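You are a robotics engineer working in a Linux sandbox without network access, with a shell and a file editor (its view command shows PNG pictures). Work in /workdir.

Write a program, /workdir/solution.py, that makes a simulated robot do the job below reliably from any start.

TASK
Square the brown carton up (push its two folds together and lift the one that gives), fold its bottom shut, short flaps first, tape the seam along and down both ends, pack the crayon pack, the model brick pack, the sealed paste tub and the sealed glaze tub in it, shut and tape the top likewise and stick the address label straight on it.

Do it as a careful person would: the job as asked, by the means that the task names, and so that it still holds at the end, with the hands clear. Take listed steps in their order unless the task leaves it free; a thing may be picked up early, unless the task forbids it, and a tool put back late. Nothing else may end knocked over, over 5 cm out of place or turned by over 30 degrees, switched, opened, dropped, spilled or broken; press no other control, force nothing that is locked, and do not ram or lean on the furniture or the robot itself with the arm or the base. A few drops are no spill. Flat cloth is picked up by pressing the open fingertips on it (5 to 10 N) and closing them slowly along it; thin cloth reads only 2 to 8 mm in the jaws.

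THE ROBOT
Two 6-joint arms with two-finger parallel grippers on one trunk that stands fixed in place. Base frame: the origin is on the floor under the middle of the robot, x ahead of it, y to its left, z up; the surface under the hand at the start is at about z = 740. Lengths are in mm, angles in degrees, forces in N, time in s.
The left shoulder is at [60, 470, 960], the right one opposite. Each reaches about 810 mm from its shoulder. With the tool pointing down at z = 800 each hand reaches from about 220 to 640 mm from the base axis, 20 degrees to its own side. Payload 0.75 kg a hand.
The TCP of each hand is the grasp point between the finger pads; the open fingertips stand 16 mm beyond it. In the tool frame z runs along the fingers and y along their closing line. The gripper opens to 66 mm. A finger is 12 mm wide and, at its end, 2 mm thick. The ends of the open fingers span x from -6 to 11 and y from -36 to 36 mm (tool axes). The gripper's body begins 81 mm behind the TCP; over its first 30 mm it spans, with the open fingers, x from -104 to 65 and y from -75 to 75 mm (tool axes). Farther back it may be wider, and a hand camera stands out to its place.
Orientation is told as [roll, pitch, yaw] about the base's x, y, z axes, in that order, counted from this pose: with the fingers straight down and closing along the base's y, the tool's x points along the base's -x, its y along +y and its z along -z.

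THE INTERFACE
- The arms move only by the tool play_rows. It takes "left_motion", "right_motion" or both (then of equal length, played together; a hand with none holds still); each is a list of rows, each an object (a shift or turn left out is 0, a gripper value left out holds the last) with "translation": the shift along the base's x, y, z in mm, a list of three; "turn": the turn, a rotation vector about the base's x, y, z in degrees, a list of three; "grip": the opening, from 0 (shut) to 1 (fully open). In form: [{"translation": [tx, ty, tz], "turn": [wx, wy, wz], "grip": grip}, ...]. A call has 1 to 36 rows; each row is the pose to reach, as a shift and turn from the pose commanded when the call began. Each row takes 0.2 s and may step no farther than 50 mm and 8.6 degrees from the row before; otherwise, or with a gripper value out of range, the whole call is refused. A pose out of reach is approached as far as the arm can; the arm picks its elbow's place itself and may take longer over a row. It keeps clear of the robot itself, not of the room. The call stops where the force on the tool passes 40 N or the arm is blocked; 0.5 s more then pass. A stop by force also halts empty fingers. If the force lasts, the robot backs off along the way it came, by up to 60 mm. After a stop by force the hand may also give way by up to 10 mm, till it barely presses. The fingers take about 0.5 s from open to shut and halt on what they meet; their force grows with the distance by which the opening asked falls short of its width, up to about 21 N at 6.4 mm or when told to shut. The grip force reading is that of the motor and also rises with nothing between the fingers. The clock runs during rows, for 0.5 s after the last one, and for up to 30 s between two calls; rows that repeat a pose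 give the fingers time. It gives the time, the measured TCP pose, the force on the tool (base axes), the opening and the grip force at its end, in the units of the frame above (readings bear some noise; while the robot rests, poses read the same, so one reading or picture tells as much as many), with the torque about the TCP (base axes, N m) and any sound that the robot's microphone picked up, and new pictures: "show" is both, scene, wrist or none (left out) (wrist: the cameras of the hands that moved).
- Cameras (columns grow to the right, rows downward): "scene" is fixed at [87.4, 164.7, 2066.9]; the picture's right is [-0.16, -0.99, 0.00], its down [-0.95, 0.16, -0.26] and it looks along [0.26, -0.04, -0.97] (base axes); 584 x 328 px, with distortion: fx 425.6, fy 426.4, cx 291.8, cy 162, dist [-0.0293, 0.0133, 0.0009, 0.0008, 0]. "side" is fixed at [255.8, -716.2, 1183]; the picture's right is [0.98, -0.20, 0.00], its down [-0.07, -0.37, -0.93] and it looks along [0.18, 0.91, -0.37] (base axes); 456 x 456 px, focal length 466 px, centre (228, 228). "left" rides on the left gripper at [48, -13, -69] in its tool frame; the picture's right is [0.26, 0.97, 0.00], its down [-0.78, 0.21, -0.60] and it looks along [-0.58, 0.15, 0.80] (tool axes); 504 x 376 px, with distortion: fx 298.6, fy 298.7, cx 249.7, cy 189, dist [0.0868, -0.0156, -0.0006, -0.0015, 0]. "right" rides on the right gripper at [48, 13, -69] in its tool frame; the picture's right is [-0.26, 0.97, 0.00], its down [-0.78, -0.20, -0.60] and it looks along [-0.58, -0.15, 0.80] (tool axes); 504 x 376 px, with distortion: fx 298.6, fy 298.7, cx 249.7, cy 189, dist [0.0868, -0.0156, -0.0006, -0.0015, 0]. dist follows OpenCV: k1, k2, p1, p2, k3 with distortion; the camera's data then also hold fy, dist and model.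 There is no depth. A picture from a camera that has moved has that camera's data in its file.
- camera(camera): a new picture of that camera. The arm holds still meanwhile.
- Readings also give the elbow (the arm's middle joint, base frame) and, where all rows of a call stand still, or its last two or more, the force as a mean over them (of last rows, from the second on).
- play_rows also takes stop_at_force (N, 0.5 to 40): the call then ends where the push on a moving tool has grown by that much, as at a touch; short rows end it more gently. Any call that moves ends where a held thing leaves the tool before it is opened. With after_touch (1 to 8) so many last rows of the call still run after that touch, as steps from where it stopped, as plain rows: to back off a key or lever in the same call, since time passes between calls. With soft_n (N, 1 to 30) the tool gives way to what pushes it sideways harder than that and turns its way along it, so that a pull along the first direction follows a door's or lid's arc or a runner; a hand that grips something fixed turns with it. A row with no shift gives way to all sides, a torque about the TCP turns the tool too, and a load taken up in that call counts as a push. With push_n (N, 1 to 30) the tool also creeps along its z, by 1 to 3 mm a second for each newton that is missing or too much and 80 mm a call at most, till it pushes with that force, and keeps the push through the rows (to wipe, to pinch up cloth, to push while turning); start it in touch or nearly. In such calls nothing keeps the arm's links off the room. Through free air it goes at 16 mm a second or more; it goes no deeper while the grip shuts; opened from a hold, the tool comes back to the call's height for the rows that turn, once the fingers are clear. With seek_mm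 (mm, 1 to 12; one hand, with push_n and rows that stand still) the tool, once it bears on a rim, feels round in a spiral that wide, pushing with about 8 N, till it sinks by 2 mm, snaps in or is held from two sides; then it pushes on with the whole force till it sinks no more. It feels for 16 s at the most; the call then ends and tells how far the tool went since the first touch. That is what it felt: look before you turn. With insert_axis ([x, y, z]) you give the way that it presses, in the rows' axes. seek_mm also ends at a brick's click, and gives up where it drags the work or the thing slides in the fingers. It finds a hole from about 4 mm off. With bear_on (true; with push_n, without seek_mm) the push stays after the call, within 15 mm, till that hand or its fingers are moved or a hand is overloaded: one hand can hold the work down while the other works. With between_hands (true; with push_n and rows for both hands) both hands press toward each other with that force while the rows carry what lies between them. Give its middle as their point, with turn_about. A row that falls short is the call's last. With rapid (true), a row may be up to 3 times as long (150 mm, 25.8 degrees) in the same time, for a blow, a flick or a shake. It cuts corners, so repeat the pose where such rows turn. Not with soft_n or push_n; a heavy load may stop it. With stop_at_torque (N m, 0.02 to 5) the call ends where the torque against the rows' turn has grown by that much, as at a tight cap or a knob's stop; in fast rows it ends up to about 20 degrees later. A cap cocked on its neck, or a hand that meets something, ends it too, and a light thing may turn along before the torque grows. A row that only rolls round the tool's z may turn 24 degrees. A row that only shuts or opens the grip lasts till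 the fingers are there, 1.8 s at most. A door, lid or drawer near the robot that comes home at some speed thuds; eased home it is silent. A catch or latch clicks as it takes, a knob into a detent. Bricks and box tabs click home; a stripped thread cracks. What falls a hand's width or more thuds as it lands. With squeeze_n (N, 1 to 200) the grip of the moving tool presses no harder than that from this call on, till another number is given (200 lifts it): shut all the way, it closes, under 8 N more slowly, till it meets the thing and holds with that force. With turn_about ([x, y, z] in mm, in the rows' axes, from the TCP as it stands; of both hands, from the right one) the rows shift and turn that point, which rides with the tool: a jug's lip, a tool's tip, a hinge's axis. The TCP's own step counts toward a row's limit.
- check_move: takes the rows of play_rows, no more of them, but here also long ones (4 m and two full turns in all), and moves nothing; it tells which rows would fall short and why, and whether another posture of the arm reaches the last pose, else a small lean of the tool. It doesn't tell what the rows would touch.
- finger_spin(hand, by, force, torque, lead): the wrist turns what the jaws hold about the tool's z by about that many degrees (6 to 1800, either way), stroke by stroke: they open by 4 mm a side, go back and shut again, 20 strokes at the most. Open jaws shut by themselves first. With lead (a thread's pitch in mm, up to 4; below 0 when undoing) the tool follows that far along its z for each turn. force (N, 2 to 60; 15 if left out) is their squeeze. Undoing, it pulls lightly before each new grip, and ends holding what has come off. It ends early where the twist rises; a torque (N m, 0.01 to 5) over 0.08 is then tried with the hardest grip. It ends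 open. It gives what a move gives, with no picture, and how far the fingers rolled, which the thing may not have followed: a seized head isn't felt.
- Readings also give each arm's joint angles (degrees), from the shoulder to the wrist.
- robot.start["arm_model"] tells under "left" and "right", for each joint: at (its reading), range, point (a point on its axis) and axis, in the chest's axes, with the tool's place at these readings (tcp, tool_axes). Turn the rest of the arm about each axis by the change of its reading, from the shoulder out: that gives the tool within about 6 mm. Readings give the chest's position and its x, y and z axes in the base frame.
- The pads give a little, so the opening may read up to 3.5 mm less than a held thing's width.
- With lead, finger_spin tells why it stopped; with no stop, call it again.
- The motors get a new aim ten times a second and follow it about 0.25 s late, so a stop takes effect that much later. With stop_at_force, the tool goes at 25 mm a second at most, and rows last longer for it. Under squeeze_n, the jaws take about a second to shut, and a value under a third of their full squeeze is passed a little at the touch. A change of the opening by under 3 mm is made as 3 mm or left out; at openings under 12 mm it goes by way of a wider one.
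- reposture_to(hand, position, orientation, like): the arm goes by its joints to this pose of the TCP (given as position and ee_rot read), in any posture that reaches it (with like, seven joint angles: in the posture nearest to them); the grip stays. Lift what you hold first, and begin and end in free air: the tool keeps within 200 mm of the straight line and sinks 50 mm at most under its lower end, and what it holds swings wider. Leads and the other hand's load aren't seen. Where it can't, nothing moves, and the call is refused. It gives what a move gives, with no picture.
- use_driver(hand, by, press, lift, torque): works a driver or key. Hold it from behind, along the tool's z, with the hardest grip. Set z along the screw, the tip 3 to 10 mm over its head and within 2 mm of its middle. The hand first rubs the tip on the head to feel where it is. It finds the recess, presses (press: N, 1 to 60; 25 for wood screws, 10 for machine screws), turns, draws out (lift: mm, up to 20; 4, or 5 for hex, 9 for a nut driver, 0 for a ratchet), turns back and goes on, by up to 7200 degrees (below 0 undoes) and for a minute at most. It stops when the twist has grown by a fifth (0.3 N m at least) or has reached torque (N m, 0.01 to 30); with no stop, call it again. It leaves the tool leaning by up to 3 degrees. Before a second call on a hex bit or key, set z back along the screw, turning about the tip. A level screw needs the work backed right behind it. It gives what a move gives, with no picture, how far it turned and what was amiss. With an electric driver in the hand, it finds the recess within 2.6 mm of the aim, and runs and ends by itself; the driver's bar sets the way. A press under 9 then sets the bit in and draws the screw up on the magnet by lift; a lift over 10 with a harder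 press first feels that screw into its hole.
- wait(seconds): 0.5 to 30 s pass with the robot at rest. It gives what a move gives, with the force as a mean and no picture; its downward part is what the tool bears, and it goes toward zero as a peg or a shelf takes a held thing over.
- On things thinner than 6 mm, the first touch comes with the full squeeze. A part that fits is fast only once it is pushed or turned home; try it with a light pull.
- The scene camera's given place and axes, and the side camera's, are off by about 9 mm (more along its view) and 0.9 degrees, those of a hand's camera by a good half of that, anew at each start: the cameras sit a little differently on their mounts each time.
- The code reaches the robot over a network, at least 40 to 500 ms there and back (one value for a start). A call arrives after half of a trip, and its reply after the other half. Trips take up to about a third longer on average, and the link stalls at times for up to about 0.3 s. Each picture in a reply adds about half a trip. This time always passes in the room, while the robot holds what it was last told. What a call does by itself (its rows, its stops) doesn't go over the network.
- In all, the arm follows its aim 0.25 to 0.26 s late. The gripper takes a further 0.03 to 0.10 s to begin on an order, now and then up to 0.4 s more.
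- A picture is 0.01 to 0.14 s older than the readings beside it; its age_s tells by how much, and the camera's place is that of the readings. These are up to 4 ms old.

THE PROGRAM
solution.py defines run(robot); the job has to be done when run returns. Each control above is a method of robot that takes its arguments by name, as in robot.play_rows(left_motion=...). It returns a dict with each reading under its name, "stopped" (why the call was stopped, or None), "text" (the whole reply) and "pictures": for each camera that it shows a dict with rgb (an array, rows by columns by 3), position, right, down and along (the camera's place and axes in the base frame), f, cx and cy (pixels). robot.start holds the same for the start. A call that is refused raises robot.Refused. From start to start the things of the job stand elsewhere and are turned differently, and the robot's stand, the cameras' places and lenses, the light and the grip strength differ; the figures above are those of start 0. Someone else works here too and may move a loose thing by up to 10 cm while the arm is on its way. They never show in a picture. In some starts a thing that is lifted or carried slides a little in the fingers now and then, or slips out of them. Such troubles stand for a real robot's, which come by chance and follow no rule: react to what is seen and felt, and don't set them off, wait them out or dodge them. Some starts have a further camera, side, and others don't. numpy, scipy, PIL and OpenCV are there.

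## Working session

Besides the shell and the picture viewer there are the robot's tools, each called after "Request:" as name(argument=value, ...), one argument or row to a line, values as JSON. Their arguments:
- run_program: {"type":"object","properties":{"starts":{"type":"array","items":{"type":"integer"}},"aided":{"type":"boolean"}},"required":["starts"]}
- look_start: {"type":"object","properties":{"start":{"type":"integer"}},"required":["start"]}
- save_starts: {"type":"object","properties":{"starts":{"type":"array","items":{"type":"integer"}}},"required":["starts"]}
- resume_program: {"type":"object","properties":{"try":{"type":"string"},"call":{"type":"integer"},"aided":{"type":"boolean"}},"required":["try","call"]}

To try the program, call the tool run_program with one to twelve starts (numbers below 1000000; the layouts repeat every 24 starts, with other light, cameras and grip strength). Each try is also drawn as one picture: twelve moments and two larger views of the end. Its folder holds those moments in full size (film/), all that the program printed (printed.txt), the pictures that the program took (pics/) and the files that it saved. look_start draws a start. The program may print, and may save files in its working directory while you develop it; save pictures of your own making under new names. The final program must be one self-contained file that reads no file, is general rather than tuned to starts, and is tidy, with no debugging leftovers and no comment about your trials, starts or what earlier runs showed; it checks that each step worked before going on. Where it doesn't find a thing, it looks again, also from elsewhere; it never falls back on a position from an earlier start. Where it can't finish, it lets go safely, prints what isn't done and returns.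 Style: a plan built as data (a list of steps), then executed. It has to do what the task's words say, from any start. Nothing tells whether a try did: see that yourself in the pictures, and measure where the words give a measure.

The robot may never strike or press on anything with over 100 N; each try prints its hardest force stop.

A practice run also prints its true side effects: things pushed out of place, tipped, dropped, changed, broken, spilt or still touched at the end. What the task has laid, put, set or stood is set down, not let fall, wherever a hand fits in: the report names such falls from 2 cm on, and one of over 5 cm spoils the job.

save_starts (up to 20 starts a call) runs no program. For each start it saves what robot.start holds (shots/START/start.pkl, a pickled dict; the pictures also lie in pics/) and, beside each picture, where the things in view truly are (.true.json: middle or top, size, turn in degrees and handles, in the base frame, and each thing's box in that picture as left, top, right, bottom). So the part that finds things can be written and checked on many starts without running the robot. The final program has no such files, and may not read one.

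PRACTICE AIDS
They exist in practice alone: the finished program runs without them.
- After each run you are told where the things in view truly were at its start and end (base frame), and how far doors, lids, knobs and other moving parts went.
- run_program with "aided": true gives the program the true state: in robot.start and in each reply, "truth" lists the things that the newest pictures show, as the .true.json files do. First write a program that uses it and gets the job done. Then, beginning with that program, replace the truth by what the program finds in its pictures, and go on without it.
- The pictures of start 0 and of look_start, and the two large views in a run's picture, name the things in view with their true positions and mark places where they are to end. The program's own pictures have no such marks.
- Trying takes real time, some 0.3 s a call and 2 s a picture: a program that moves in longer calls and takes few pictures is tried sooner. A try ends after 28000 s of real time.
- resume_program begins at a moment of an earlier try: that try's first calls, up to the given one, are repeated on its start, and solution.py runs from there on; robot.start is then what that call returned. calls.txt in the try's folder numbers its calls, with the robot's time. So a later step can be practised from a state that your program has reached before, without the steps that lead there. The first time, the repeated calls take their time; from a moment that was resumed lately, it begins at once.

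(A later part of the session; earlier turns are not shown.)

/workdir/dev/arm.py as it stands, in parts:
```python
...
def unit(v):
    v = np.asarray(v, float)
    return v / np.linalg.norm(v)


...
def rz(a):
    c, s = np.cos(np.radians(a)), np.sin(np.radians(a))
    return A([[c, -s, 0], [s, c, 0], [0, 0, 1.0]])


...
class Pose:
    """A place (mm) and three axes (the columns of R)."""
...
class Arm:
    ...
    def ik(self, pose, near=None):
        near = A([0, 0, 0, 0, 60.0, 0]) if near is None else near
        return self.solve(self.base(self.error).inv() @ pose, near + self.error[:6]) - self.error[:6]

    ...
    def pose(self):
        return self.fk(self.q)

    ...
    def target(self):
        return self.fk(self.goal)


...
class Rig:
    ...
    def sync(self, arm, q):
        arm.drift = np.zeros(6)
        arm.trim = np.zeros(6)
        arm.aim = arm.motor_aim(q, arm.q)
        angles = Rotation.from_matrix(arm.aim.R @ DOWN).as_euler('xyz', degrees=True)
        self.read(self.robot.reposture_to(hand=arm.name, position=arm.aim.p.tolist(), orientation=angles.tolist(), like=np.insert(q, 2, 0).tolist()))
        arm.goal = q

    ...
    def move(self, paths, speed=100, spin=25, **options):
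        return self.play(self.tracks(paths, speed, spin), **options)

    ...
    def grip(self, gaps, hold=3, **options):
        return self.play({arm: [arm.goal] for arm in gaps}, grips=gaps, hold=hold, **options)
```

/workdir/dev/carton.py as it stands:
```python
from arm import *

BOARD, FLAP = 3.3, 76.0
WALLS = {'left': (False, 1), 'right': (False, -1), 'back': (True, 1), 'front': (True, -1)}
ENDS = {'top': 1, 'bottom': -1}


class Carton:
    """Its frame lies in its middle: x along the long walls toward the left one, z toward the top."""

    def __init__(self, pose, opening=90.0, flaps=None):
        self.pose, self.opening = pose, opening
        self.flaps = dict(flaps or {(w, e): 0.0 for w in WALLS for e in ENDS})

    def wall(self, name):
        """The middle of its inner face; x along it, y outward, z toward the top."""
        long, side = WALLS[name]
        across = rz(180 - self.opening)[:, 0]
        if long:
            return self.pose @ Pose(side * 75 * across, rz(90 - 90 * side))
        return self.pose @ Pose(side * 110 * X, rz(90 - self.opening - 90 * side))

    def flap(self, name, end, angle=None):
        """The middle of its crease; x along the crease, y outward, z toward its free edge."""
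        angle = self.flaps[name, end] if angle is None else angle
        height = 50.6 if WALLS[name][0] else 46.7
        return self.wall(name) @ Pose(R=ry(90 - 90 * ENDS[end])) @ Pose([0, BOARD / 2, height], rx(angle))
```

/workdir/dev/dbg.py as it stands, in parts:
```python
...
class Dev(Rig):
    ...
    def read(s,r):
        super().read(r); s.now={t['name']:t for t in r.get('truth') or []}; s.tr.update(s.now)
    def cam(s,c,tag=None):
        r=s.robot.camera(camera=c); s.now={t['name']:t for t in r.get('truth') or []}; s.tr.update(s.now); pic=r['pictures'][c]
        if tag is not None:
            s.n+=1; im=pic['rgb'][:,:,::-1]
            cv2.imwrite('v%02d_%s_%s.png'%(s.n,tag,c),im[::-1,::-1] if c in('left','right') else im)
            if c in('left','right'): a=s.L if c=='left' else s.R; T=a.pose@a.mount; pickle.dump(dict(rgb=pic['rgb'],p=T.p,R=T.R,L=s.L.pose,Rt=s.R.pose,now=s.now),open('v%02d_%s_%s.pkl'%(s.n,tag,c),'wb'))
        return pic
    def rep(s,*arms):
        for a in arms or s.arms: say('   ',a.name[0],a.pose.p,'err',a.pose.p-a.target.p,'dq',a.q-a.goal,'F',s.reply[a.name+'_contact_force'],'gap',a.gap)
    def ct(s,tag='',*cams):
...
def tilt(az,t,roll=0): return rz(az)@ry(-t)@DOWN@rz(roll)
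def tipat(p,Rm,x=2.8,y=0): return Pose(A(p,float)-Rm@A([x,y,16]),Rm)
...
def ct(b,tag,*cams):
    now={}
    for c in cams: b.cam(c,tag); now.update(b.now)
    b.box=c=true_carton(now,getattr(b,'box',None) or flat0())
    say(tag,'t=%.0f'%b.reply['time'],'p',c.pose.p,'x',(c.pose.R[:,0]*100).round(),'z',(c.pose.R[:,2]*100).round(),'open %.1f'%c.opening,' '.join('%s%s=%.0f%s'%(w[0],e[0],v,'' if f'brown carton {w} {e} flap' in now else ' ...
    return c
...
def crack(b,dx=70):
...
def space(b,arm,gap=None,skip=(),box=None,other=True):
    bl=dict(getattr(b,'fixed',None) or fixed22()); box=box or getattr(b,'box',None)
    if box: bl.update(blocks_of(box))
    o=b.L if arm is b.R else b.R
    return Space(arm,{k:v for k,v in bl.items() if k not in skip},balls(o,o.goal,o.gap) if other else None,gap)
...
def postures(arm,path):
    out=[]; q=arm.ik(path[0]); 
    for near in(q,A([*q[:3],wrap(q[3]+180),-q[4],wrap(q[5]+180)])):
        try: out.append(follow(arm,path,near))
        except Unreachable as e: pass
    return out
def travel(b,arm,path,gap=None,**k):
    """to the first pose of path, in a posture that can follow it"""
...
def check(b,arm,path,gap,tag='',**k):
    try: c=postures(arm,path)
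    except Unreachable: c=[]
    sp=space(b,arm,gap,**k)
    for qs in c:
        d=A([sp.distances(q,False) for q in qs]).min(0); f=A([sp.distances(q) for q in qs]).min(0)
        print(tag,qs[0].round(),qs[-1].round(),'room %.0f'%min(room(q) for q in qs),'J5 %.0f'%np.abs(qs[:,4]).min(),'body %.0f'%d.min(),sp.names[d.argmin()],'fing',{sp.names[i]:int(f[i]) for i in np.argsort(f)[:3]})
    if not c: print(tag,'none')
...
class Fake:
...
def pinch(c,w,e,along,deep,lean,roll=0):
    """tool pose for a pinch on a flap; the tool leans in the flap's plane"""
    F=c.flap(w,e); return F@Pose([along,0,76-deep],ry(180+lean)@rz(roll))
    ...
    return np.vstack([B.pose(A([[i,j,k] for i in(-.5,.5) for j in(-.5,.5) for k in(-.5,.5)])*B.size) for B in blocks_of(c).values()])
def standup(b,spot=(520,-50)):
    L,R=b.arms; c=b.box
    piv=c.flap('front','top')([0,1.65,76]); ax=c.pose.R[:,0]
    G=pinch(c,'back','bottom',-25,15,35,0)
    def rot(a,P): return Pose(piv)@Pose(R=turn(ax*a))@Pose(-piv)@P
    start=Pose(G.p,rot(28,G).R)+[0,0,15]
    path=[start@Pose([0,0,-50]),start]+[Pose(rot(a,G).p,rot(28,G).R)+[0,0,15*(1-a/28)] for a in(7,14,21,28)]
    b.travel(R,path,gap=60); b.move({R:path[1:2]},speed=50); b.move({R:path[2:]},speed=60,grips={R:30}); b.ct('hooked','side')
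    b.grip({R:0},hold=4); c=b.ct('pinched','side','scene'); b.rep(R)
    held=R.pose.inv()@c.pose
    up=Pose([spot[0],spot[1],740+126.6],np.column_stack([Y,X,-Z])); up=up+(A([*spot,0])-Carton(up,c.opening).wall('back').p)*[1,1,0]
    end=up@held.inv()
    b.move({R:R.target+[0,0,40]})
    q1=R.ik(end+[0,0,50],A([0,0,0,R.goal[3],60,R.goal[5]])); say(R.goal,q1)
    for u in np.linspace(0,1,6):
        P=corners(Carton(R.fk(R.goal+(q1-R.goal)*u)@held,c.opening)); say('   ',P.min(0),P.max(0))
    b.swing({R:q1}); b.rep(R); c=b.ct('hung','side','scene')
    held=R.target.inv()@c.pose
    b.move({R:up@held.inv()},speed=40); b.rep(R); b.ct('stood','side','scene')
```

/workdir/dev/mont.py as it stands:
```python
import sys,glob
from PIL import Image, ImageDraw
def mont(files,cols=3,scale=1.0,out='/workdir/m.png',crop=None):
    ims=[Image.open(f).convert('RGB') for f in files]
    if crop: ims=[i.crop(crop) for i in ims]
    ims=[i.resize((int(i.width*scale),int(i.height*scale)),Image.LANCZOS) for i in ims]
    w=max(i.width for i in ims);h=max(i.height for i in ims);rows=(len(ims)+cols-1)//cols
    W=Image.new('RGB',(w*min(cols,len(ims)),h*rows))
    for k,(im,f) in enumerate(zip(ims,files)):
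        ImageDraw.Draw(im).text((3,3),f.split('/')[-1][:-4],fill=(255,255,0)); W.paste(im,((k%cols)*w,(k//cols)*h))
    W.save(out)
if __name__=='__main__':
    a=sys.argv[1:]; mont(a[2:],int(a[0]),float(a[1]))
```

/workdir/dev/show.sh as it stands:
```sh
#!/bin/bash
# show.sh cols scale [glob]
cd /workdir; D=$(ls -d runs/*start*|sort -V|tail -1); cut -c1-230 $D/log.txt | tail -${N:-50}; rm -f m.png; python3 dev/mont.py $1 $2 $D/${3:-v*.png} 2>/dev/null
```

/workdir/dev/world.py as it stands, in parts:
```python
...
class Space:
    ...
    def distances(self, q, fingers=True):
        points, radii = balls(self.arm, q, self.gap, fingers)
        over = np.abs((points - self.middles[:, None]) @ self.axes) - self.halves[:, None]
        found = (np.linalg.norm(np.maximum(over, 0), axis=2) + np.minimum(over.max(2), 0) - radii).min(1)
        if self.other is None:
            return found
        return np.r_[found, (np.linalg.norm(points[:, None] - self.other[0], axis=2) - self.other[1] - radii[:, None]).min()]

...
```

View /workdir/m.png

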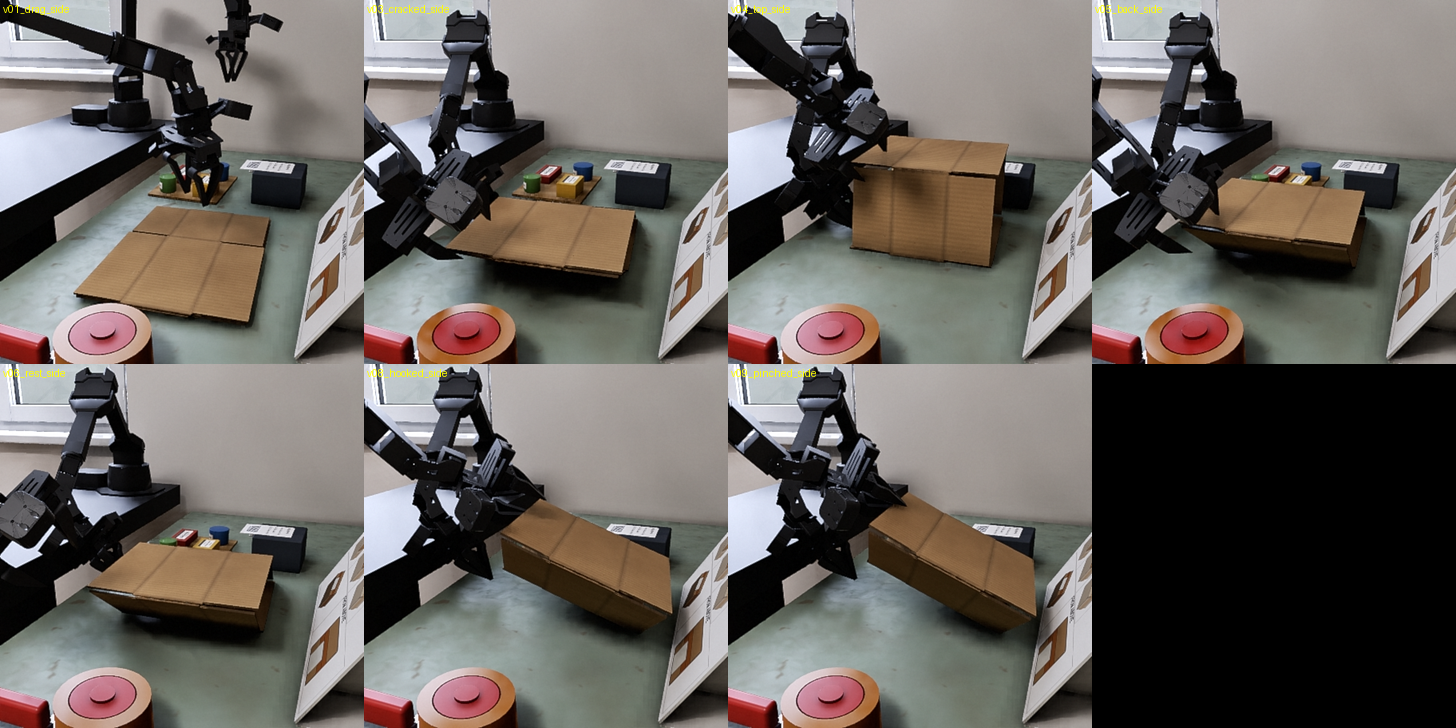

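```bash
cd /workdir; python3 - <<'E'
s=open('dev/dbg.py').read()
s=s.replace("def standup(b,spot=(520,-50)):","def standup(b,spot=(430,-125)):").replace("np.column_stack([Y,X,-Z]))","np.column_stack([X,-Y,-Z]))")
s=s.replace("    for u in np.linspace(0,1,6):\n        P=corners","    for u in np.linspace(0,1,4):\n        P=corners")
open('dev/dbg.py','w').write(s)
E
cd tmp; cat > t1.py <<'E'
import sys; sys.path.insert(0,'/workdir/dev')
from dbg import *
b=Dev(Fake()); L,R=b.arms
c=b.box=Carton(Pose([430,-50,866.6],np.column_stack([X,-Y,-Z])),90)
G=pinch(c,'back','bottom',-25,15,35,0); print(G.p,G.R)
b.check(R,[G],3,'hold',other=False)
R.goal=R.ik(G); R.gap=3
def boxat(th):
    k=Carton(c.pose,th); k.pose=k.pose+(c.wall('back').p-k.wall('back').p); return k
for az in(-180,-150,-120,-90,-60):
 for t in(10,25,40):
  for roll in(0,90,180,-90):
    Rm=tilt(az,t,roll)
    path=[tipat(boxat(th).flap('left','bottom',a)([0,4,60]),Rm) for th,a in((45,0),(90,0),(90,45),(90,90))]
    try: qs=postures(L,path)
    except Unreachable: qs=[]
    for q in qs:
        if q[0,4]<0: continue
        k=boxat(90); k.flaps['left','bottom']=90; d=space(b,L,0,box=k,skip=[('left','bottom')]); dd=d.distances(q[-1]); 
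        k=boxat(90); d0=space(b,L,0,box=k); d1=d0.distances(L.ik(path[1],q[0]))
        if dd.min()>0: print(az,t,roll,q[0].round(),q[-1].round(),'%.0f'%dd.min(),d.names[dd.argmin()],'%.0f'%d1.min())
E
python3 t1.py
```

```text
[ 455.  -126.7  978.2] [[ 0.8  0.   0.6]
 [ 0.  -1.   0. ]
 [ 0.6  0.  -0.8]]
hold [  50.   18.   88.  -29.   54. -112.] [  50.   18.   88.  -29.   54. -112.] room 52 J5 54 body 2 ('back', 'bottom') fing {('back', 'bottom'): 0, ('right', 'bottom'): 6, 'back': 47}
hold [ 50.  18.  88. 151. -55.  68.] [ 50.  18.  88. 151. -55.  68.] room 24 J5 55 body 2 ('back', 'bottom') fing {('back', 'bottom'): 0, ('right', 'bottom'): 6, 'back': 47}
```

```bash
cd /workdir/tmp; cat > t1.py <<'E'
import sys; sys.path.insert(0,'/workdir/dev')
from dbg import *
b=Dev(Fake()); L,R=b.arms
c=b.box=Carton(Pose([420,-60,866.6],np.column_stack([Y,X,-Z])),90)
G=pinch(c,'back','bottom',15,15,30,0); print(G.p,G.R)
b.check(R,[G],3,'hold',other=False)
R.goal=R.ik(G); R.gap=3
def boxat(th):
    k=Carton(c.pose,th); k.pose=k.pose+(c.wall('back').p-k.wall('back').p); return k
for az in(-90,-70):
 for t in(10,25,35):
  for roll in(0,90,180,-90):
    Rm=tilt(az,t,roll)
    path=[tipat(boxat(th).flap('left','bottom',a)([0,4,55]),Rm) for th,a in((45,0),(90,0),(90,45),(90,90),(90,120))]
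    try: qs=postures(L,path)
    except Unreachable: qs=[]
    for q in qs:
        if q[0,4]<0: continue
        o=[]
        for p,(th,a) in zip(path,((45,0),(90,0),(90,45),(90,90),(90,120))):
            k=boxat(th); k.flaps['left','bottom']=a; d=space(b,L,0,box=k); dd=d.distances(L.ik(p,q[0]),False); o.append('%.0f %s'%(dd.min(),d.names[dd.argmin()][0][0]))
        print(az,t,roll,q[0].round(),q[-1].round(),o)
E
python3 t1.py
```

```text
[496.6 -75.  978.2] [[ 0.   1.   0. ]
 [ 0.9  0.   0.5]
 [ 0.5  0.  -0.9]]
hold [ 33.  36.  58.  30.  70. 122.] [ 33.  36.  58.  30.  70. 122.] room 34 J5 70 body 26 ('right', 'bottom') fing {('back', 'bottom'): 0, ('right', 'bottom'): 25, 'back': 46}
hold [  33.   36.   58. -150.  -71.  -58.] [  33.   36.   58. -150.  -71.  -58.] room 25 J5 71 body 26 ('right', 'bottom') fing {('back', 'bottom'): 0, ('right', 'bottom'): 25, 'back': 46}
-90 10 0 [ 40.  34.  55.   5.  88. -51.] [ 50.  52.  38.   4.  87. -41.] ['61 l', '56 o', '31 o', '16 o', '-1 b']
-90 10 90 [  40.   33.   57.    5.   88. -141.] [  50.   50.   41.    4.   85. -131.] ['70 l', '60 l', '45 b', '16 b', '-5 f']
-90 10 180 [ 40.  33.  57.   5.  88. 128.] [ 50.  50.  41.   4.  85. 138.] ['66 l', '69 l', '50 o', '20 b', '-1 b']
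-90 10 -90 [40. 34. 55.  5. 88. 39.] [50. 52. 38.  4. 87. 48.] ['53 f', '60 l', '45 f', '16 f', '-5 b']
-90 25 0 [ 36.  26.  71.  19.  73. -61.] [ 46.  40.  62.  17.  64. -52.] ['56 l', '77 l', '51 b', '14 b', '-2 b']
-90 25 90 [  36.   25.   73.   19.   72. -151.] [  46.   39.   64.   17.   64. -142.] ['65 f', '62 l', '40 b', '11 b', '-11 f']
-90 25 180 [ 35.  25.  72.  19.  72. 118.] [ 46.  39.  64.  17.  64. 127.] ['59 f', '70 l', '50 f', '12 b', '-1 f']
-90 25 -90 [35. 26. 71. 19. 73. 29.] [46. 40. 62. 17. 64. 38.] ['43 f', '62 l', '40 f', '11 f', '-11 b']
-90 35 0 [ 32.  23.  80.  31.  66. -71.] [ 44.  36.  73.  30.  54. -64.] ['53 f', '80 l', '48 b', '9 f', '6 f']
-90 35 90 [  32.   22.   81.   31.   65. -161.] [  44.   36.   74.   30.   53. -154.] ['58 f', '64 l', '38 b', '10 f', '2 f']
-90 35 180 [ 32.  23.  81.  31.  65. 108.] [ 43.  36.  74.  31.  53. 115.] ['52 f', '71 l', '48 f', '10 b', '10 f']
-90 35 -90 [32. 23. 79. 31. 66. 19.] [43. 36. 73. 30. 54. 26.] ['36 f', '64 l', '38 f', '10 b', '2 b']
-70 10 0 [ 42.  32.  59.   2.  85. -30.] [ 51.  49.  42.   0.  83. -20.] ['52 f', '46 o', '15 o', '6 o', '-2 f']
-70 10 90 [  42.   31.   60.    2.   84. -120.] [  51.   48.   45.    0.   82. -110.] ['67 f', '64 l', '41 o', '22 b', '-4 f']
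-70 10 180 [ 41.  30.  61.   2.  84. 150.] [ 51.  47.  46.   0.  81. 159.] ['66 l', '68 l', '47 o', '19 f', '-5 f']
-70 10 -90 [41. 31. 59.  2. 84. 60.] [51. 49. 43.  1. 82. 69.] ['52 f', '57 l', '39 o', '11 f', '-5 b']
-70 25 0 [ 38.  22.  78.  12.  63. -38.] [ 49.  36.  69.   8.  55. -27.] ['39 l', '67 f', '48 f', '10 f', '-14 f']
-70 25 90 [  38.   21.   79.   12.   63. -128.] [  49.   36.   70.    8.   55. -117.] ['55 f', '69 l', '52 f', '15 f', '-10 f']
-70 25 180 [ 38.  21.  80.  13.  63. 141.] [ 49.  35.  71.   9.  54. 152.] ['58 f', '66 f', '45 f', '7 f', '-15 f']
-70 25 -90 [38. 22. 78. 13. 63. 51.] [49. 36. 70.  9. 55. 62.] ['43 f', '54 l', '31 f', '-1 f', '-4 f']
-70 35 0 [ 36.  17.  89.  23.  51. -49.] [ 48.  32.  81.  19.  40. -37.] ['33 l', '66 f', '39 f', '0 f', '-18 f']
-70 35 90 [  36.   17.   90.   24.   50. -139.] [  48.   31.   82.   19.   39. -127.] ['48 l', '69 f', '43 f', '2 f', '-17 f']
-70 35 180 [ 36.  17.  90.  24.  50. 131.] [ 48.  31.  83.  20.  39. 142.] ['48 f', '65 l', '36 f', '-3 f', '-16 f']
-70 35 -90 [35. 17. 89. 24. 51. 41.] [47. 31. 82. 19. 40. 52.] ['33 f', '53 l', '22 f', '-9 f', '-9 f']
```

```bash
cd /workdir; python3 - <<'E'
s=open('dev/dbg.py').read()
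s=s.replace("def standup(b,spot=(430,-125)):","def standup(b,spot=(495,-60)):").replace("np.column_stack([X,-Y,-Z]))","np.column_stack([Y,X,-Z]))").replace("pinch(c,'back','bottom',-25,15,35,0)","pinch(c,'back','bottom',0,15,33,0)")
open('dev/dbg.py','w').write(s)
E
cat > solution.py <<'E'
import sys; sys.path.insert(0,'/workdir/dev')
from dbg import *
def run(robot):
    b=Dev(robot); L,R=b.arms
    PL,PR=crack(b)
    b.move({R:[PR(th,20,5) for th in range(40,111,10)]},speed=60); b.ct('top','side'); b.rep()
    b.move({R:[PR(th,20,5) for th in range(100,29,-10)]},speed=60)
    b.move({R:[R.target+[-40,-30,-5],R.target+[-60,-60,100]],L:[L.target+[0,0,12],L.target+[-60,0,60],L.target+[-60,160,160]]},speed=60); b.ct('rest','side','scene')
    standup(b); c=b.box
    def boxat(th):
        k=Carton(c.pose,th); k.pose=k.pose+(c.wall('back').p-k.wall('back').p); return k
    P=lambda th,a,out=4:tipat(boxat(th).flap('left','bottom',a)([0,out,55]),tilt(-90,25,180))
    b.travel(L,[P(c.opening,0,30),P(90,0),P(90,90)],gap=0)
    for th,a in((60,0),(75,0),(90,0),(90,15),(90,30),(90,50),(90,70),(90,90),(90,70),(90,50),(90,30),(90,0)):
        b.move({L:P(th,a)},speed=50); b.ct('%d_%d'%(th,a),'scene'); b.rep()
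    b.ct('end','side')
E
```

```text
(no output)
```

Request:
run_program(
  starts=[22],
  aided=true,
)

```text
start 22: the program ran to its end; ended at 77 s after 67 calls; force stops 0; side effects: carton left bottom is still touched; carton back bottom is still touched; picture: runs/026_start22/film.png
truly, at the start (base frame, mm): crayon pack middle [305.0, 290.0, 758.0], turned -90.0 degrees; brown carton inside top [350.0, -10.0, 818.0], turned -90.0 degrees; model brick pack middle [395.0, 200.0, 765.0], turned -90.0 degrees; sealed paste tub middle [395.0, 310.0, 768.0], turned -90.0 degrees; sealed glaze tub middle [305.0, 182.0, 767.0], turned -90.0 degrees; address label middle [529.0, 245.0, 815.0], turned -90.0 degrees; label feeder middle [555.0, 245.0, 777.0], turned -90.0 degrees; brown carton left bottom flap middle [310.0, 25.0, 748.0], turned to 0.0 degrees (shut 90.0, open 0.0); brown carton front bottom flap middle [306.0, -10.0, 742.0], turned to 0.0 degrees (shut 90.0, open 0.0); brown carton left wall middle [395.0, 25.0, 748.0], turned to 2.0 degrees (shut 90.0, open 0.0); order parts board middle [350.0, 250.0, 744.0], turned -90.0 degrees; brown carton back wall middle [395.0, -160.0, 751.0], turned to 178.0 degrees (shut 90.0, open 0.0); brown carton back bottom flap middle [306.0, -160.0, 751.0], turned to 0.0 degrees (shut 90.0, open 0.0); brown carton left top flap middle [480.0, 25.0, 748.0], turned to 0.0 degrees (shut 90.0, open 0.0); brown carton front top flap middle [484.0, -10.0, 742.0], turned to 0.0 degrees (shut 90.0, open 0.0); brown carton right bottom flap middle [310.0, -195.0, 744.0], turned to -0.0 degrees (shut 90.0, open 0.0)
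truly, at the end (base frame, mm): brown carton middle [347.0, -58.0, 871.0], turned -90.0 degrees; crayon pack middle [305.0, 290.0, 758.0], turned -90.0 degrees; brown carton inside top [425.0, -57.0, 914.0], turned -90.0 degrees; model brick pack middle [394.0, 200.0, 765.0], turned -91.0 degrees; sealed paste tub middle [395.0, 310.0, 768.0], turned -90.0 degrees; sealed glaze tub middle [305.0, 182.0, 767.0], turned -90.0 degrees; address label middle [529.0, 245.0, 815.0], turned -90.0 degrees; brown carton back bottom flap middle [504.0, -60.0, 956.0], turned to -1.9 degrees (shut 90.0, open 0.0); brown carton left bottom flap middle [425.0, 52.0, 954.0], turned to 2.3 degrees (shut 90.0, open 0.0); brown carton left wall middle [423.0, 53.0, 869.0], turned to 88.6 degrees (shut 90.0, open 0.0); brown carton back wall middle [501.0, -60.0, 868.0], turned to 91.4 degrees (shut 90.0, open 0.0); brown carton right bottom flap middle [427.0, -170.0, 955.0], turned to 1.3 degrees (shut 90.0, open 0.0); brown carton front bottom flap middle [349.0, -57.0, 960.0], turned to -0.2 degrees (shut 90.0, open 0.0); brown carton right wall middle [425.0, -171.0, 870.0], turned to 88.6 degrees (shut 90.0, open 0.0); brown carton left top flap middle [421.0, 52.0, 784.0], turned to 0.5 degrees (shut 90.0, open 0.0); brown carton back top flap middle [498.0, -60.0, 779.0], turned to 0.7 degrees (shut 90.0, open 0.0)
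truly, parts that move: brown carton left bottom flap turns from 90 (shut) to 0 (open) degrees: 0 at the start, 0 to 11.1 on the way, 2.3 at the end; brown carton front bottom flap turns from 90 (shut) to 0 (open) degrees: 0 at the start, -0.7 to 0.1 on the way, -0.2 at the end; brown carton left wall turns from 90 (shut) to 0 (open) degrees: 2 at the start, 2 to 125 on the way, 88.6 at the end; brown carton back wall turns from 90 (shut) to 0 (open) degrees: 178 at the start, 55 to 178 on the way, 91.4 at the end; brown carton back bottom flap turns from 90 (shut) to 0 (open) degrees: 0 at the start, -3.4 to 0.3 on the way, -1.9 at the end; brown carton left top flap turns from 90 (shut) to 0 (open) degrees: 0 at the start, 0 to 0.5 on the way, 0.5 at the end; brown carton front top flap turns from 90 (shut) to 0 (open) degrees: 0 at the start, 0 to 1.3 on the way, 1.3 at the end; brown carton right bottom flap turns from 90 (shut) to 0 (open) degrees: -0 at the start, -0.1 to 6 on the way, 1.3 at the end
```

```bash
cd /workdir; bash dev/show.sh 4 0.7 'v[12]*.png' | cut -c1-150
```

```text
hooked t=46 p [499.6 -44.9 835.1] x [-14.  99.  -0.] z [ 92.  13. -36.] open 42.7 lt=0? lb=0 rt=-0 rb=1 bt=0 bb=-1 ft=0? fb=-0 rms 0.2
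pinched t=48 p [500.2 -45.6 841.6] x [-13.  99.   1.] z [ 90.  12. -42.] open 42.5 lt=0? lb=0 rt=-0 rb=1 bt=0 bb=-3 ft=0? fb=-0 rms 0.3
    r [ 421.9 -112.   943.1] err [ 0.4 -0.3  2.4] dq [-0.1 -0.3 -0.1 -0.1  0.3 -0.5] F [-0.7, -0.5, -5.9] gap 2.3
[ 45.4   5.7 123.2  21.4 -16.   95. ] [ 33.3  44.8  29.3  30.2  89.6 132.5]
    [ 342.6 -221.9  775.2] [656.2 131.5 983. ]
    [ 379.9 -162.2  733.7] [ 646.1  197.  1005.2]
    [ 398.2 -141.7  745.6] [ 584.   214.4 1029.5]
    [ 389.  -174.7  790. ] [ 499.7  165.3 1043.2]
    r [ 500.1  -60.4 1037.8] err [-0.1 -1.2 -0.2] dq [-0.  -1.   1.8 -0.2 -1.  -0.6] F [-11.4, -6.9, -4.9] gap 2.3
hung t=53 p [440.2 -14.9 913. ] x [  0. 100.  -5.] z [   1.   -5. -100.] open 46.1 lt=0 lb=0 rt=-0 rb=1 bt=0? bb=-3 ft=1 fb=-0 rms 0.3
    r [507.  -58.9 988.4] err [ 1.  -3.4  0.1] dq [-0.3 -0.3  0.5 -0.2  0.  -0.2] F [16.4, 9.1, 4.3] gap 2.3
stood t=56 p [441.4  -7.7 870.1] x [ -0. 100.  -0.] z [  -6.   -0. -100.] open 46.3 lt=0? lb=0 rt=-0 rb=1 bt=0 bb=-1 ft=1 fb=-0 rms 0.3
  travel l 3 [ 32.  28.  69.  20.  75. 116.] [ 46.  39.  58.  16.  70. 130.] clear 21 ('left', 'bottom')
60_0 t=63 p [432.9 -18.9 869.7] x [ -1. 100.  -0.] z [  -5.   -0. -100.] open 57.0 lt=0 lb=2 rt=-0? rb=1 bt=0 bb=-1 ft=1? fb=-0 rms 0.3
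    l [442.4 105.6 983.2] err [ 2.7  3.1 -1.8] dq [-0.4  0.1  0.1 -0.1 -0.1 -0.2] F [13.2, -9.0, 1.8] gap 0.0
    r [506.2 -58.6 988.5] err [ 0.2 -3.1  0.2] dq [-0.2 -0.7  1.2 -0.1 -0.5 -0.7] F [11.7, 5.7, 0.7] gap 2.3
75_0 t=64 p [427.8 -31.6 868.6] x [ -2. 100.  -0.] z [  -2.   -0. -100.] open 67.4 lt=0 lb=4 rt=-0? rb=1 bt=0 bb=-2 ft=1? fb=-0 rms 0.3
    l [434.6  90.7 986. ] err [3.6 5.8 0.4] dq [-0.6 -0.5  0.7 -0.2 -0.4 -0.1] F [-9.2, 9.1, -2.5] gap 0.0
    r [506.1 -58.6 988.6] err [ 0.1 -3.1  0.3] dq [-0.2 -0.7  1.2 -0.2 -0.5 -0.9] F [9.9, 4.9, 1.0] gap 2.3
90_0 t=66 p [425.6 -44.4 866.9] x [ -3. 100.  -0.] z [   0.   -0. -100.] open 77.2 lt=0 lb=8 rt=-0? rb=1 bt=0 bb=-3 ft=1? fb=-0 rms 0.2
    l [432.8  73.6 986.4] err [5.8 7.8 0.5] dq [-0.9 -0.5  0.7 -0.3 -0.3 -0. ] F [-8.9, 10.2, -2.5] gap 0.0
    r [506.4 -58.9 988.6] err [ 0.4 -3.4  0.3] dq [-0.2 -0.7  1.1 -0.2 -0.4 -1. ] F [8.6, 4.6, 0.7] gap 2.3
90_15 t=67 p [426.4 -56.2 867. ] x [ -2. 100.  -0.] z [   0.   -0. -100.] open 84.8 lt=0 lb=10 rt=-0? rb=1 bt=0 bb=-3 ft=1? fb=-0 rms 0.3
    l [434.8  60.6 985.3] err [7.8 9.2 0.2] dq [-1.1 -0.4  0.6 -0.3 -0.2 -0.2] F [-9.9, 12.7, -3.3] gap 0.0
    r [508.2 -60.9 988.5] err [ 2.2 -5.4  0.2] dq [-0.5 -0.7  1.1 -0.2 -0.4 -1.1] F [9.7, 3.0, 0.2] gap 2.3
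90_30 t=68 p [427.9 -71.7 867. ] x [ -3. 100.  -0.] z [   0.   -0. -100.] open 95.7 lt=0 lb=11 rt=-0? rb=1 bt=0 bb=-3 ft=1? fb=-0 rms 0.3
    l [434.   45.6 980.7] err [ 7.4  8.  -0. ] dq [-1.  -0.2  0.3 -0.1  0.  -0.3] F [-11.1, 13.0, -2.6] gap 0.0
    r [509.  -62.  988.4] err [ 3.  -6.5  0.1] dq [-0.6 -0.8  1.3 -0.2 -0.5 -1.1] F [7.9, 2.0, 0.0] gap 2.5
90_50 t=69 p [434.  -91.8 867.5] x [ -2. 100.  -0.] z [  -0.   -0. -100.] open 110.6 lt=0 lb=10 rt=-0? rb=1 bt=0 bb=-3 ft=1? fb=-0 rms 0.3
    l [431.   26.7 971.1] err [4.9 4.6 1.5] dq [-0.6  0.1 -0.5 -0.2  0.6  0. ] F [-11.1, 12.2, -1.6] gap 0.0
    r [510.3 -63.5 988.5] err [ 4.3 -8.   0.2] dq [-0.8 -0.8  1.3 -0.2 -0.5 -1.1] F [9.9, 2.2, 1.0] gap 2.5
90_70 t=70 p [ 440.2 -103.3  867. ] x [ -2. 100.  -0.] z [   0.   -0. -100.] open 120.3 lt=0 lb=7 rt=-0? rb=1 bt=0 bb=-3 ft=1? fb=-0 rms 0.3
    l [429.   14.8 956.5] err [3.9 3.5 2.7] dq [-0.5  0.1 -0.7 -0.2  0.8  0. ] F [-11.3, 12.7, -0.4] gap 0.0
    r [510.4 -63.7 988.6] err [ 4.4 -8.2  0.3] dq [-0.8 -0.8  1.4 -0.3 -0.6 -1.2] F [7.7, 1.9, 0.0] gap 2.5
90_90 t=72 p [ 443.7 -108.4  867. ] x [ -2. 100.  -0.] z [   0.   -0. -100.] open 125.0 lt=0 lb=4 rt=-0? rb=1 bt=1 bb=-3 ft=1? fb=-0 rms 0.2
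    l [427.6   9.1 939. ] err [3.7 2.5 3.7] dq [-0.4 -0.2 -0.3 -0.1  0.3  0.1] F [0.4, -1.0, 4.7] gap 0.0
    r [510.5 -63.8 988.6] err [ 4.5 -8.3  0.3] dq [-0.8 -0.8  1.4 -0.3 -0.6 -1.2] F [8.3, 2.8, -0.1] gap 2.3
90_70 t=73 p [ 437.7 -104.6  871.2] x [ -1. 100.  -0.] z [  -6.   -1. -100.] open 122.2 lt=0 lb=3 rt=-0? rb=1 bt=1 bb=-0 ft=1? fb=-0 rms 0.3
    l [425.1  12.1 948.4] err [ 0.1  0.8 -5.4] dq [ 0.   0.6 -0.3 -0.3  0.5  0.2] F [1.6, -0.4, -6.9] gap 0.0
    r [510.5 -63.8 988.7] err [ 4.5 -8.3  0.4] dq [-0.8 -0.7  1.1 -0.3 -0.4 -0.8] F [7.7, 2.4, -0.4] gap 2.3
90_50 t=74 p [432.9 -97.3 872. ] x [ -0. 100.  -0.] z [  -7.   -0. -100.] open 116.4 lt=0 lb=2 rt=-0? rb=1 bt=1 bb=0 ft=1? fb=-0 rms 0.3
    l [425.4  22.7 967.1] err [-0.6  0.5 -2.5] dq [ 0.   0.2  0.1 -0.1  0.2  0.1] F [13.3, -12.1, 0.7] gap 0.0
    r [510.3 -63.6 988.9] err [ 4.3 -8.1  0.6] dq [-0.8 -0.8  1.3 -0.3 -0.5 -0.6] F [6.3, 2.2, 0.4] gap 2.3
90_30 t=75 p [428.8 -84.9 870.4] x [ -0. 100.  -0.] z [  -4.   -0. -100.] open 107.0 lt=0 lb=2 rt=-0? rb=1 bt=1 bb=-1 ft=1? fb=-0 rms 0.3
    l [427.7  38.8 979. ] err [ 1.   1.1 -1.7] dq [-0.1  0.2 -0.  -0.2  0.1  0.1] F [12.2, -11.2, 0.9] gap 0.0
    r [509.5 -62.4 988.9] err [ 3.5 -6.9  0.6] dq [-0.7 -0.8  1.3 -0.2 -0.5 -0.7] F [6.5, 2.2, -1.0] gap 2.3
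90_0 t=76 p [423.9 -58.8 869.5] x [ -1. 100.  -0.] z [  -3.   -0. -100.] open 88.6 lt=0 lb=2 rt=-0? rb=1 bt=1 bb=-2 ft=1? fb=-0 rms 0.3
    l [428.5  66.9 985. ] err [ 1.5  1.1 -0.9] dq [-0.1  0.4 -0.6 -0.3  0.6  0.3] F [13.0, -10.5, 1.7] gap 0.0
    r [507.2 -59.9 989. ] err [ 1.2 -4.4  0.7] dq [-0.4 -0.8  1.3 -0.2 -0.6 -0.7] F [4.7, 2.7, -0.9] gap 2.3
end t=76 p [423.9 -58.8 869.5] x [ -1. 100.  -0.] z [  -3.   -0. -100.] open 88.6 lt=0 lb=2 rt=-0? rb=1 bt=1 bb=-2 ft=1? fb=-0 rms 0.3
```

View /workdir/m.png

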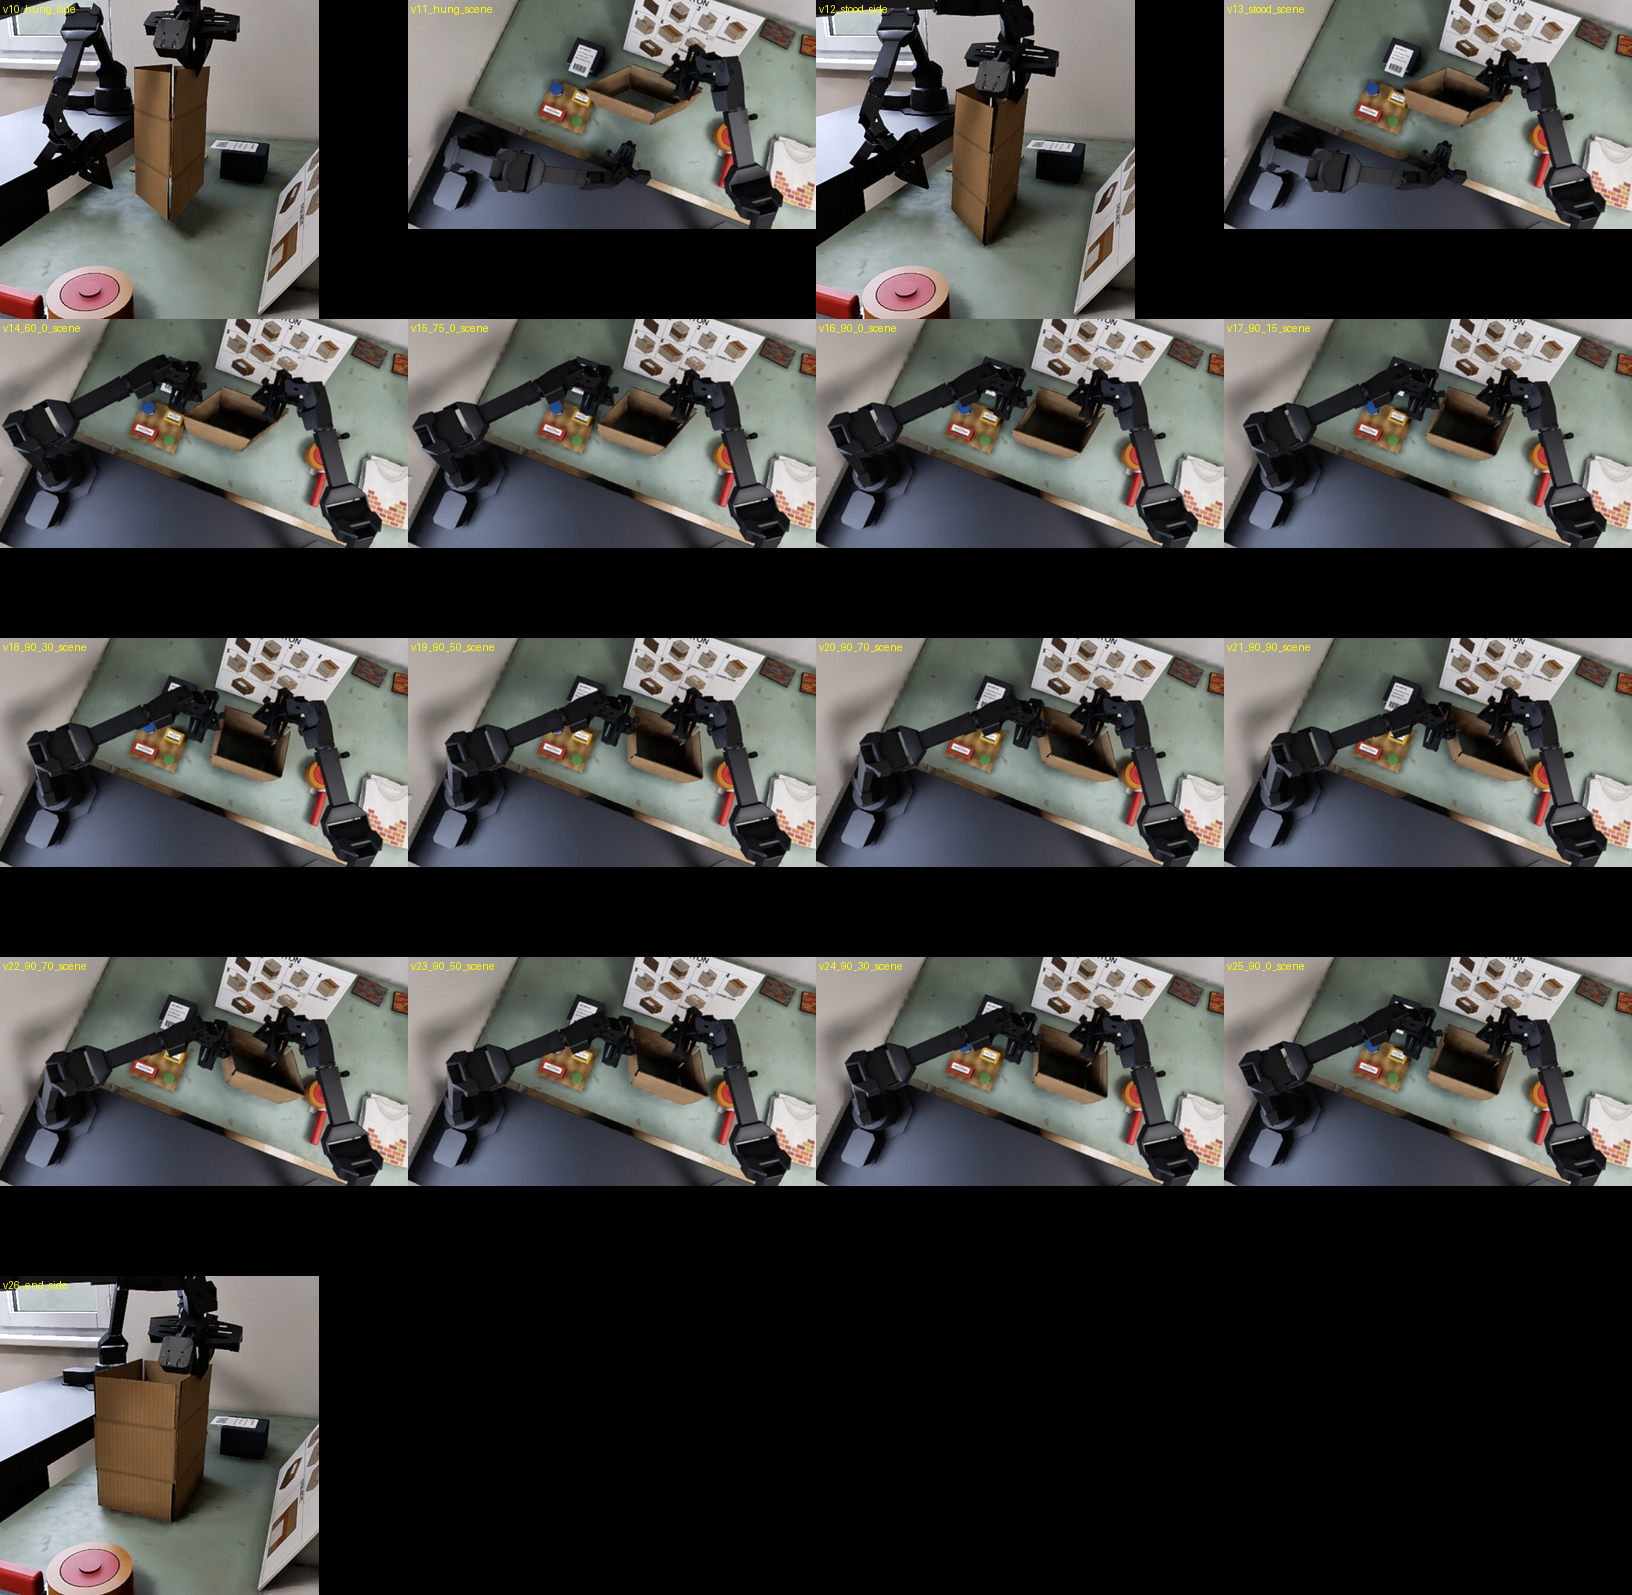

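```bash
cd /workdir; tail -3 runs/026_start22/calls.txt; cat >> dev/dbg.py <<'E'
def stand(x,y,th=90,yaw=0,up=False):
    """yaw 0: long axis along y, left wall to the left"""
    return Carton(Pose([x,y,740+(53.9 if up else 126.6)],rz(yaw)@(np.column_stack([Y,-X,Z]) if up else np.column_stack([Y,X,-Z]))),th)
def resumed(robot,box):
    b=Dev(robot); b.box=box
    for a in b.arms: b.sync(a,a.q)
    return b
def azim(v): return np.degrees(np.arctan2(v[1],v[0]))
def sq(c,th=90):
    """upright copy"""
    s=np.sign(c.pose.R[2,2]); x=unit(c.pose.R[:,0]*[1,1,0]); return Carton(Pose(c.pose.p,np.column_stack([x,np.cross(s*Z,x),s*Z])),th,c.flaps)
E
cat > solution.py <<'E'
import sys; sys.path.insert(0,'/workdir/dev')
from dbg import *
def run(robot):
    b=resumed(robot,stand(424,-58)); L,R=b.arms
    b.move({L:[L.target+[0,60,0],L.target+[0,90,50]]},speed=50); b.grip({R:30}); b.move({R:R.target@Pose([0,0,-70])},speed=50); c=b.ct('free','scene','side')
    az=azim(c.pose.R[:,0])
    def P(w,th,a,out=4,e=12):
        F=sq(c,th).flap(w,'bottom',a); s=np.sign(F.R[:,0]@(c.wall('front' if w=='left' else 'back').p-c.pose.p))
        return tipat(F([s*e,out,58]),tilt(az+(180 if w=='left' else 0),25,180))
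    for arm,w in((L,'left'),(R,'right')): b.travel(arm,[P(w,c.opening,0,30),P(w,90,0),P(w,90,90)],gap=0)
    for th,a in((c.opening,0),(75,15),(85,30),(90,50),(90,70),(90,90),(90,105),(90,90),(90,70),(90,50),(90,30),(90,0)):
        b.move({L:P('left',th,a),R:P('right',th,a)},speed=50); b.ct('%d_%d'%(th,a),'scene'); b.rep()
        if a in(50,105): b.cam('side','%d'%a)
    b.ct('end','side')
E
```

```text
65 76.5 s play_rows
66 76.6 s camera
67 76.8 s camera
```

Request:
resume_program(
  try="026_start22",
  call=66,
  aided=true,
)

```text
start 22: the program ran to its end; ended at 108 s after 40 calls; force stops 0; side effects: none; picture: runs/027_start22/film.png
truly, at the start (base frame, mm): crayon pack middle [305.0, 290.0, 758.0], turned -90.0 degrees; brown carton inside top [350.0, -10.0, 818.0], turned -90.0 degrees; model brick pack middle [395.0, 200.0, 765.0], turned -90.0 degrees; sealed paste tub middle [395.0, 310.0, 768.0], turned -90.0 degrees; sealed glaze tub middle [305.0, 182.0, 767.0], turned -90.0 degrees; address label middle [529.0, 245.0, 815.0], turned -90.0 degrees; label feeder middle [555.0, 245.0, 777.0], turned -90.0 degrees; brown carton left bottom flap middle [310.0, 25.0, 748.0], turned to 0.0 degrees (shut 90.0, open 0.0); brown carton front bottom flap middle [306.0, -10.0, 742.0], turned to 0.0 degrees (shut 90.0, open 0.0); brown carton left wall middle [395.0, 25.0, 748.0], turned to 2.0 degrees (shut 90.0, open 0.0); order parts board middle [350.0, 250.0, 744.0], turned -90.0 degrees; brown carton back wall middle [395.0, -160.0, 751.0], turned to 178.0 degrees (shut 90.0, open 0.0); brown carton back bottom flap middle [306.0, -160.0, 751.0], turned to 0.0 degrees (shut 90.0, open 0.0); brown carton left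 top flap middle [480.0, 25.0, 748.0], turned to 0.0 degrees (shut 90.0, open 0.0); brown carton front top flap middle [484.0, -10.0, 742.0], turned to 0.0 degrees (shut 90.0, open 0.0); brown carton right bottom flap middle [310.0, -195.0, 744.0], turned to -0.0 degrees (shut 90.0, open 0.0)
truly, at the end (base frame, mm): brown carton middle [348.0, -87.0, 866.0], turned -36.0 degrees; crayon pack middle [305.0, 290.0, 758.0], turned -90.0 degrees; brown carton inside top [392.0, -25.0, 911.0], turned -36.0 degrees; model brick pack middle [395.0, 200.0, 765.0], turned -90.0 degrees; sealed paste tub middle [395.0, 310.0, 768.0], turned -90.0 degrees; sealed glaze tub middle [305.0, 182.0, 767.0], turned -90.0 degrees; address label middle [529.0, 245.0, 815.0], turned -90.0 degrees; brown carton right bottom flap middle [511.0, -135.0, 951.0], turned to 1.3 degrees (shut 90.0, open 0.0); brown carton left bottom flap middle [332.0, -4.0, 951.0], turned to 1.4 degrees (shut 90.0, open 0.0); brown carton front bottom flap middle [347.0, -87.0, 955.0], turned to -0.5 degrees (shut 90.0, open 0.0); brown carton back bottom flap middle [497.0, -52.0, 955.0], turned to -1.0 degrees (shut 90.0, open 0.0); brown carton right wall middle [512.0, -136.0, 866.0], turned to 47.9 degrees (shut 90.0, open 0.0); brown carton left wall middle [332.0, -4.0, 866.0], turned to 47.9 degrees (shut 90.0, open 0.0); brown carton back wall middle [496.0, -52.0, 866.0], turned to 132.1 degrees (shut 90.0, open 0.0); brown carton right top flap middle [512.0, -136.0, 782.0], turned to -0.0 degrees (shut 90.0, open 0.0); brown carton left top flap middle [332.0, -4.0, 782.0], turned to 0.5 degrees (shut 90.0, open 0.0)
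truly, parts that move: brown carton left bottom flap turns from 90 (shut) to 0 (open) degrees: 0 at the start, 0 to 11.2 on the way, 1.4 at the end; brown carton front bottom flap turns from 90 (shut) to 0 (open) degrees: 0 at the start, -0.7 to 0.1 on the way, -0.5 at the end; brown carton left wall turns from 90 (shut) to 0 (open) degrees: 2 at the start, 2 to 125 on the way, 47.9 at the end; brown carton back wall turns from 90 (shut) to 0 (open) degrees: 178 at the start, 55 to 178 on the way, 132.1 at the end; brown carton back bottom flap turns from 90 (shut) to 0 (open) degrees: 0 at the start, -3.3 to 0.3 on the way, -1 at the end; brown carton left top flap turns from 90 (shut) to 0 (open) degrees: 0 at the start, 0 to 0.5 on the way, 0.5 at the end; brown carton front top flap turns from 90 (shut) to 0 (open) degrees: 0 at the start, 0 to 1.4 on the way, 0.8 at the end; brown carton right bottom flap turns from 90 (shut) to 0 (open) degrees: -0 at the start, -0.1 to 6 on the way, 1.3 at the end
```

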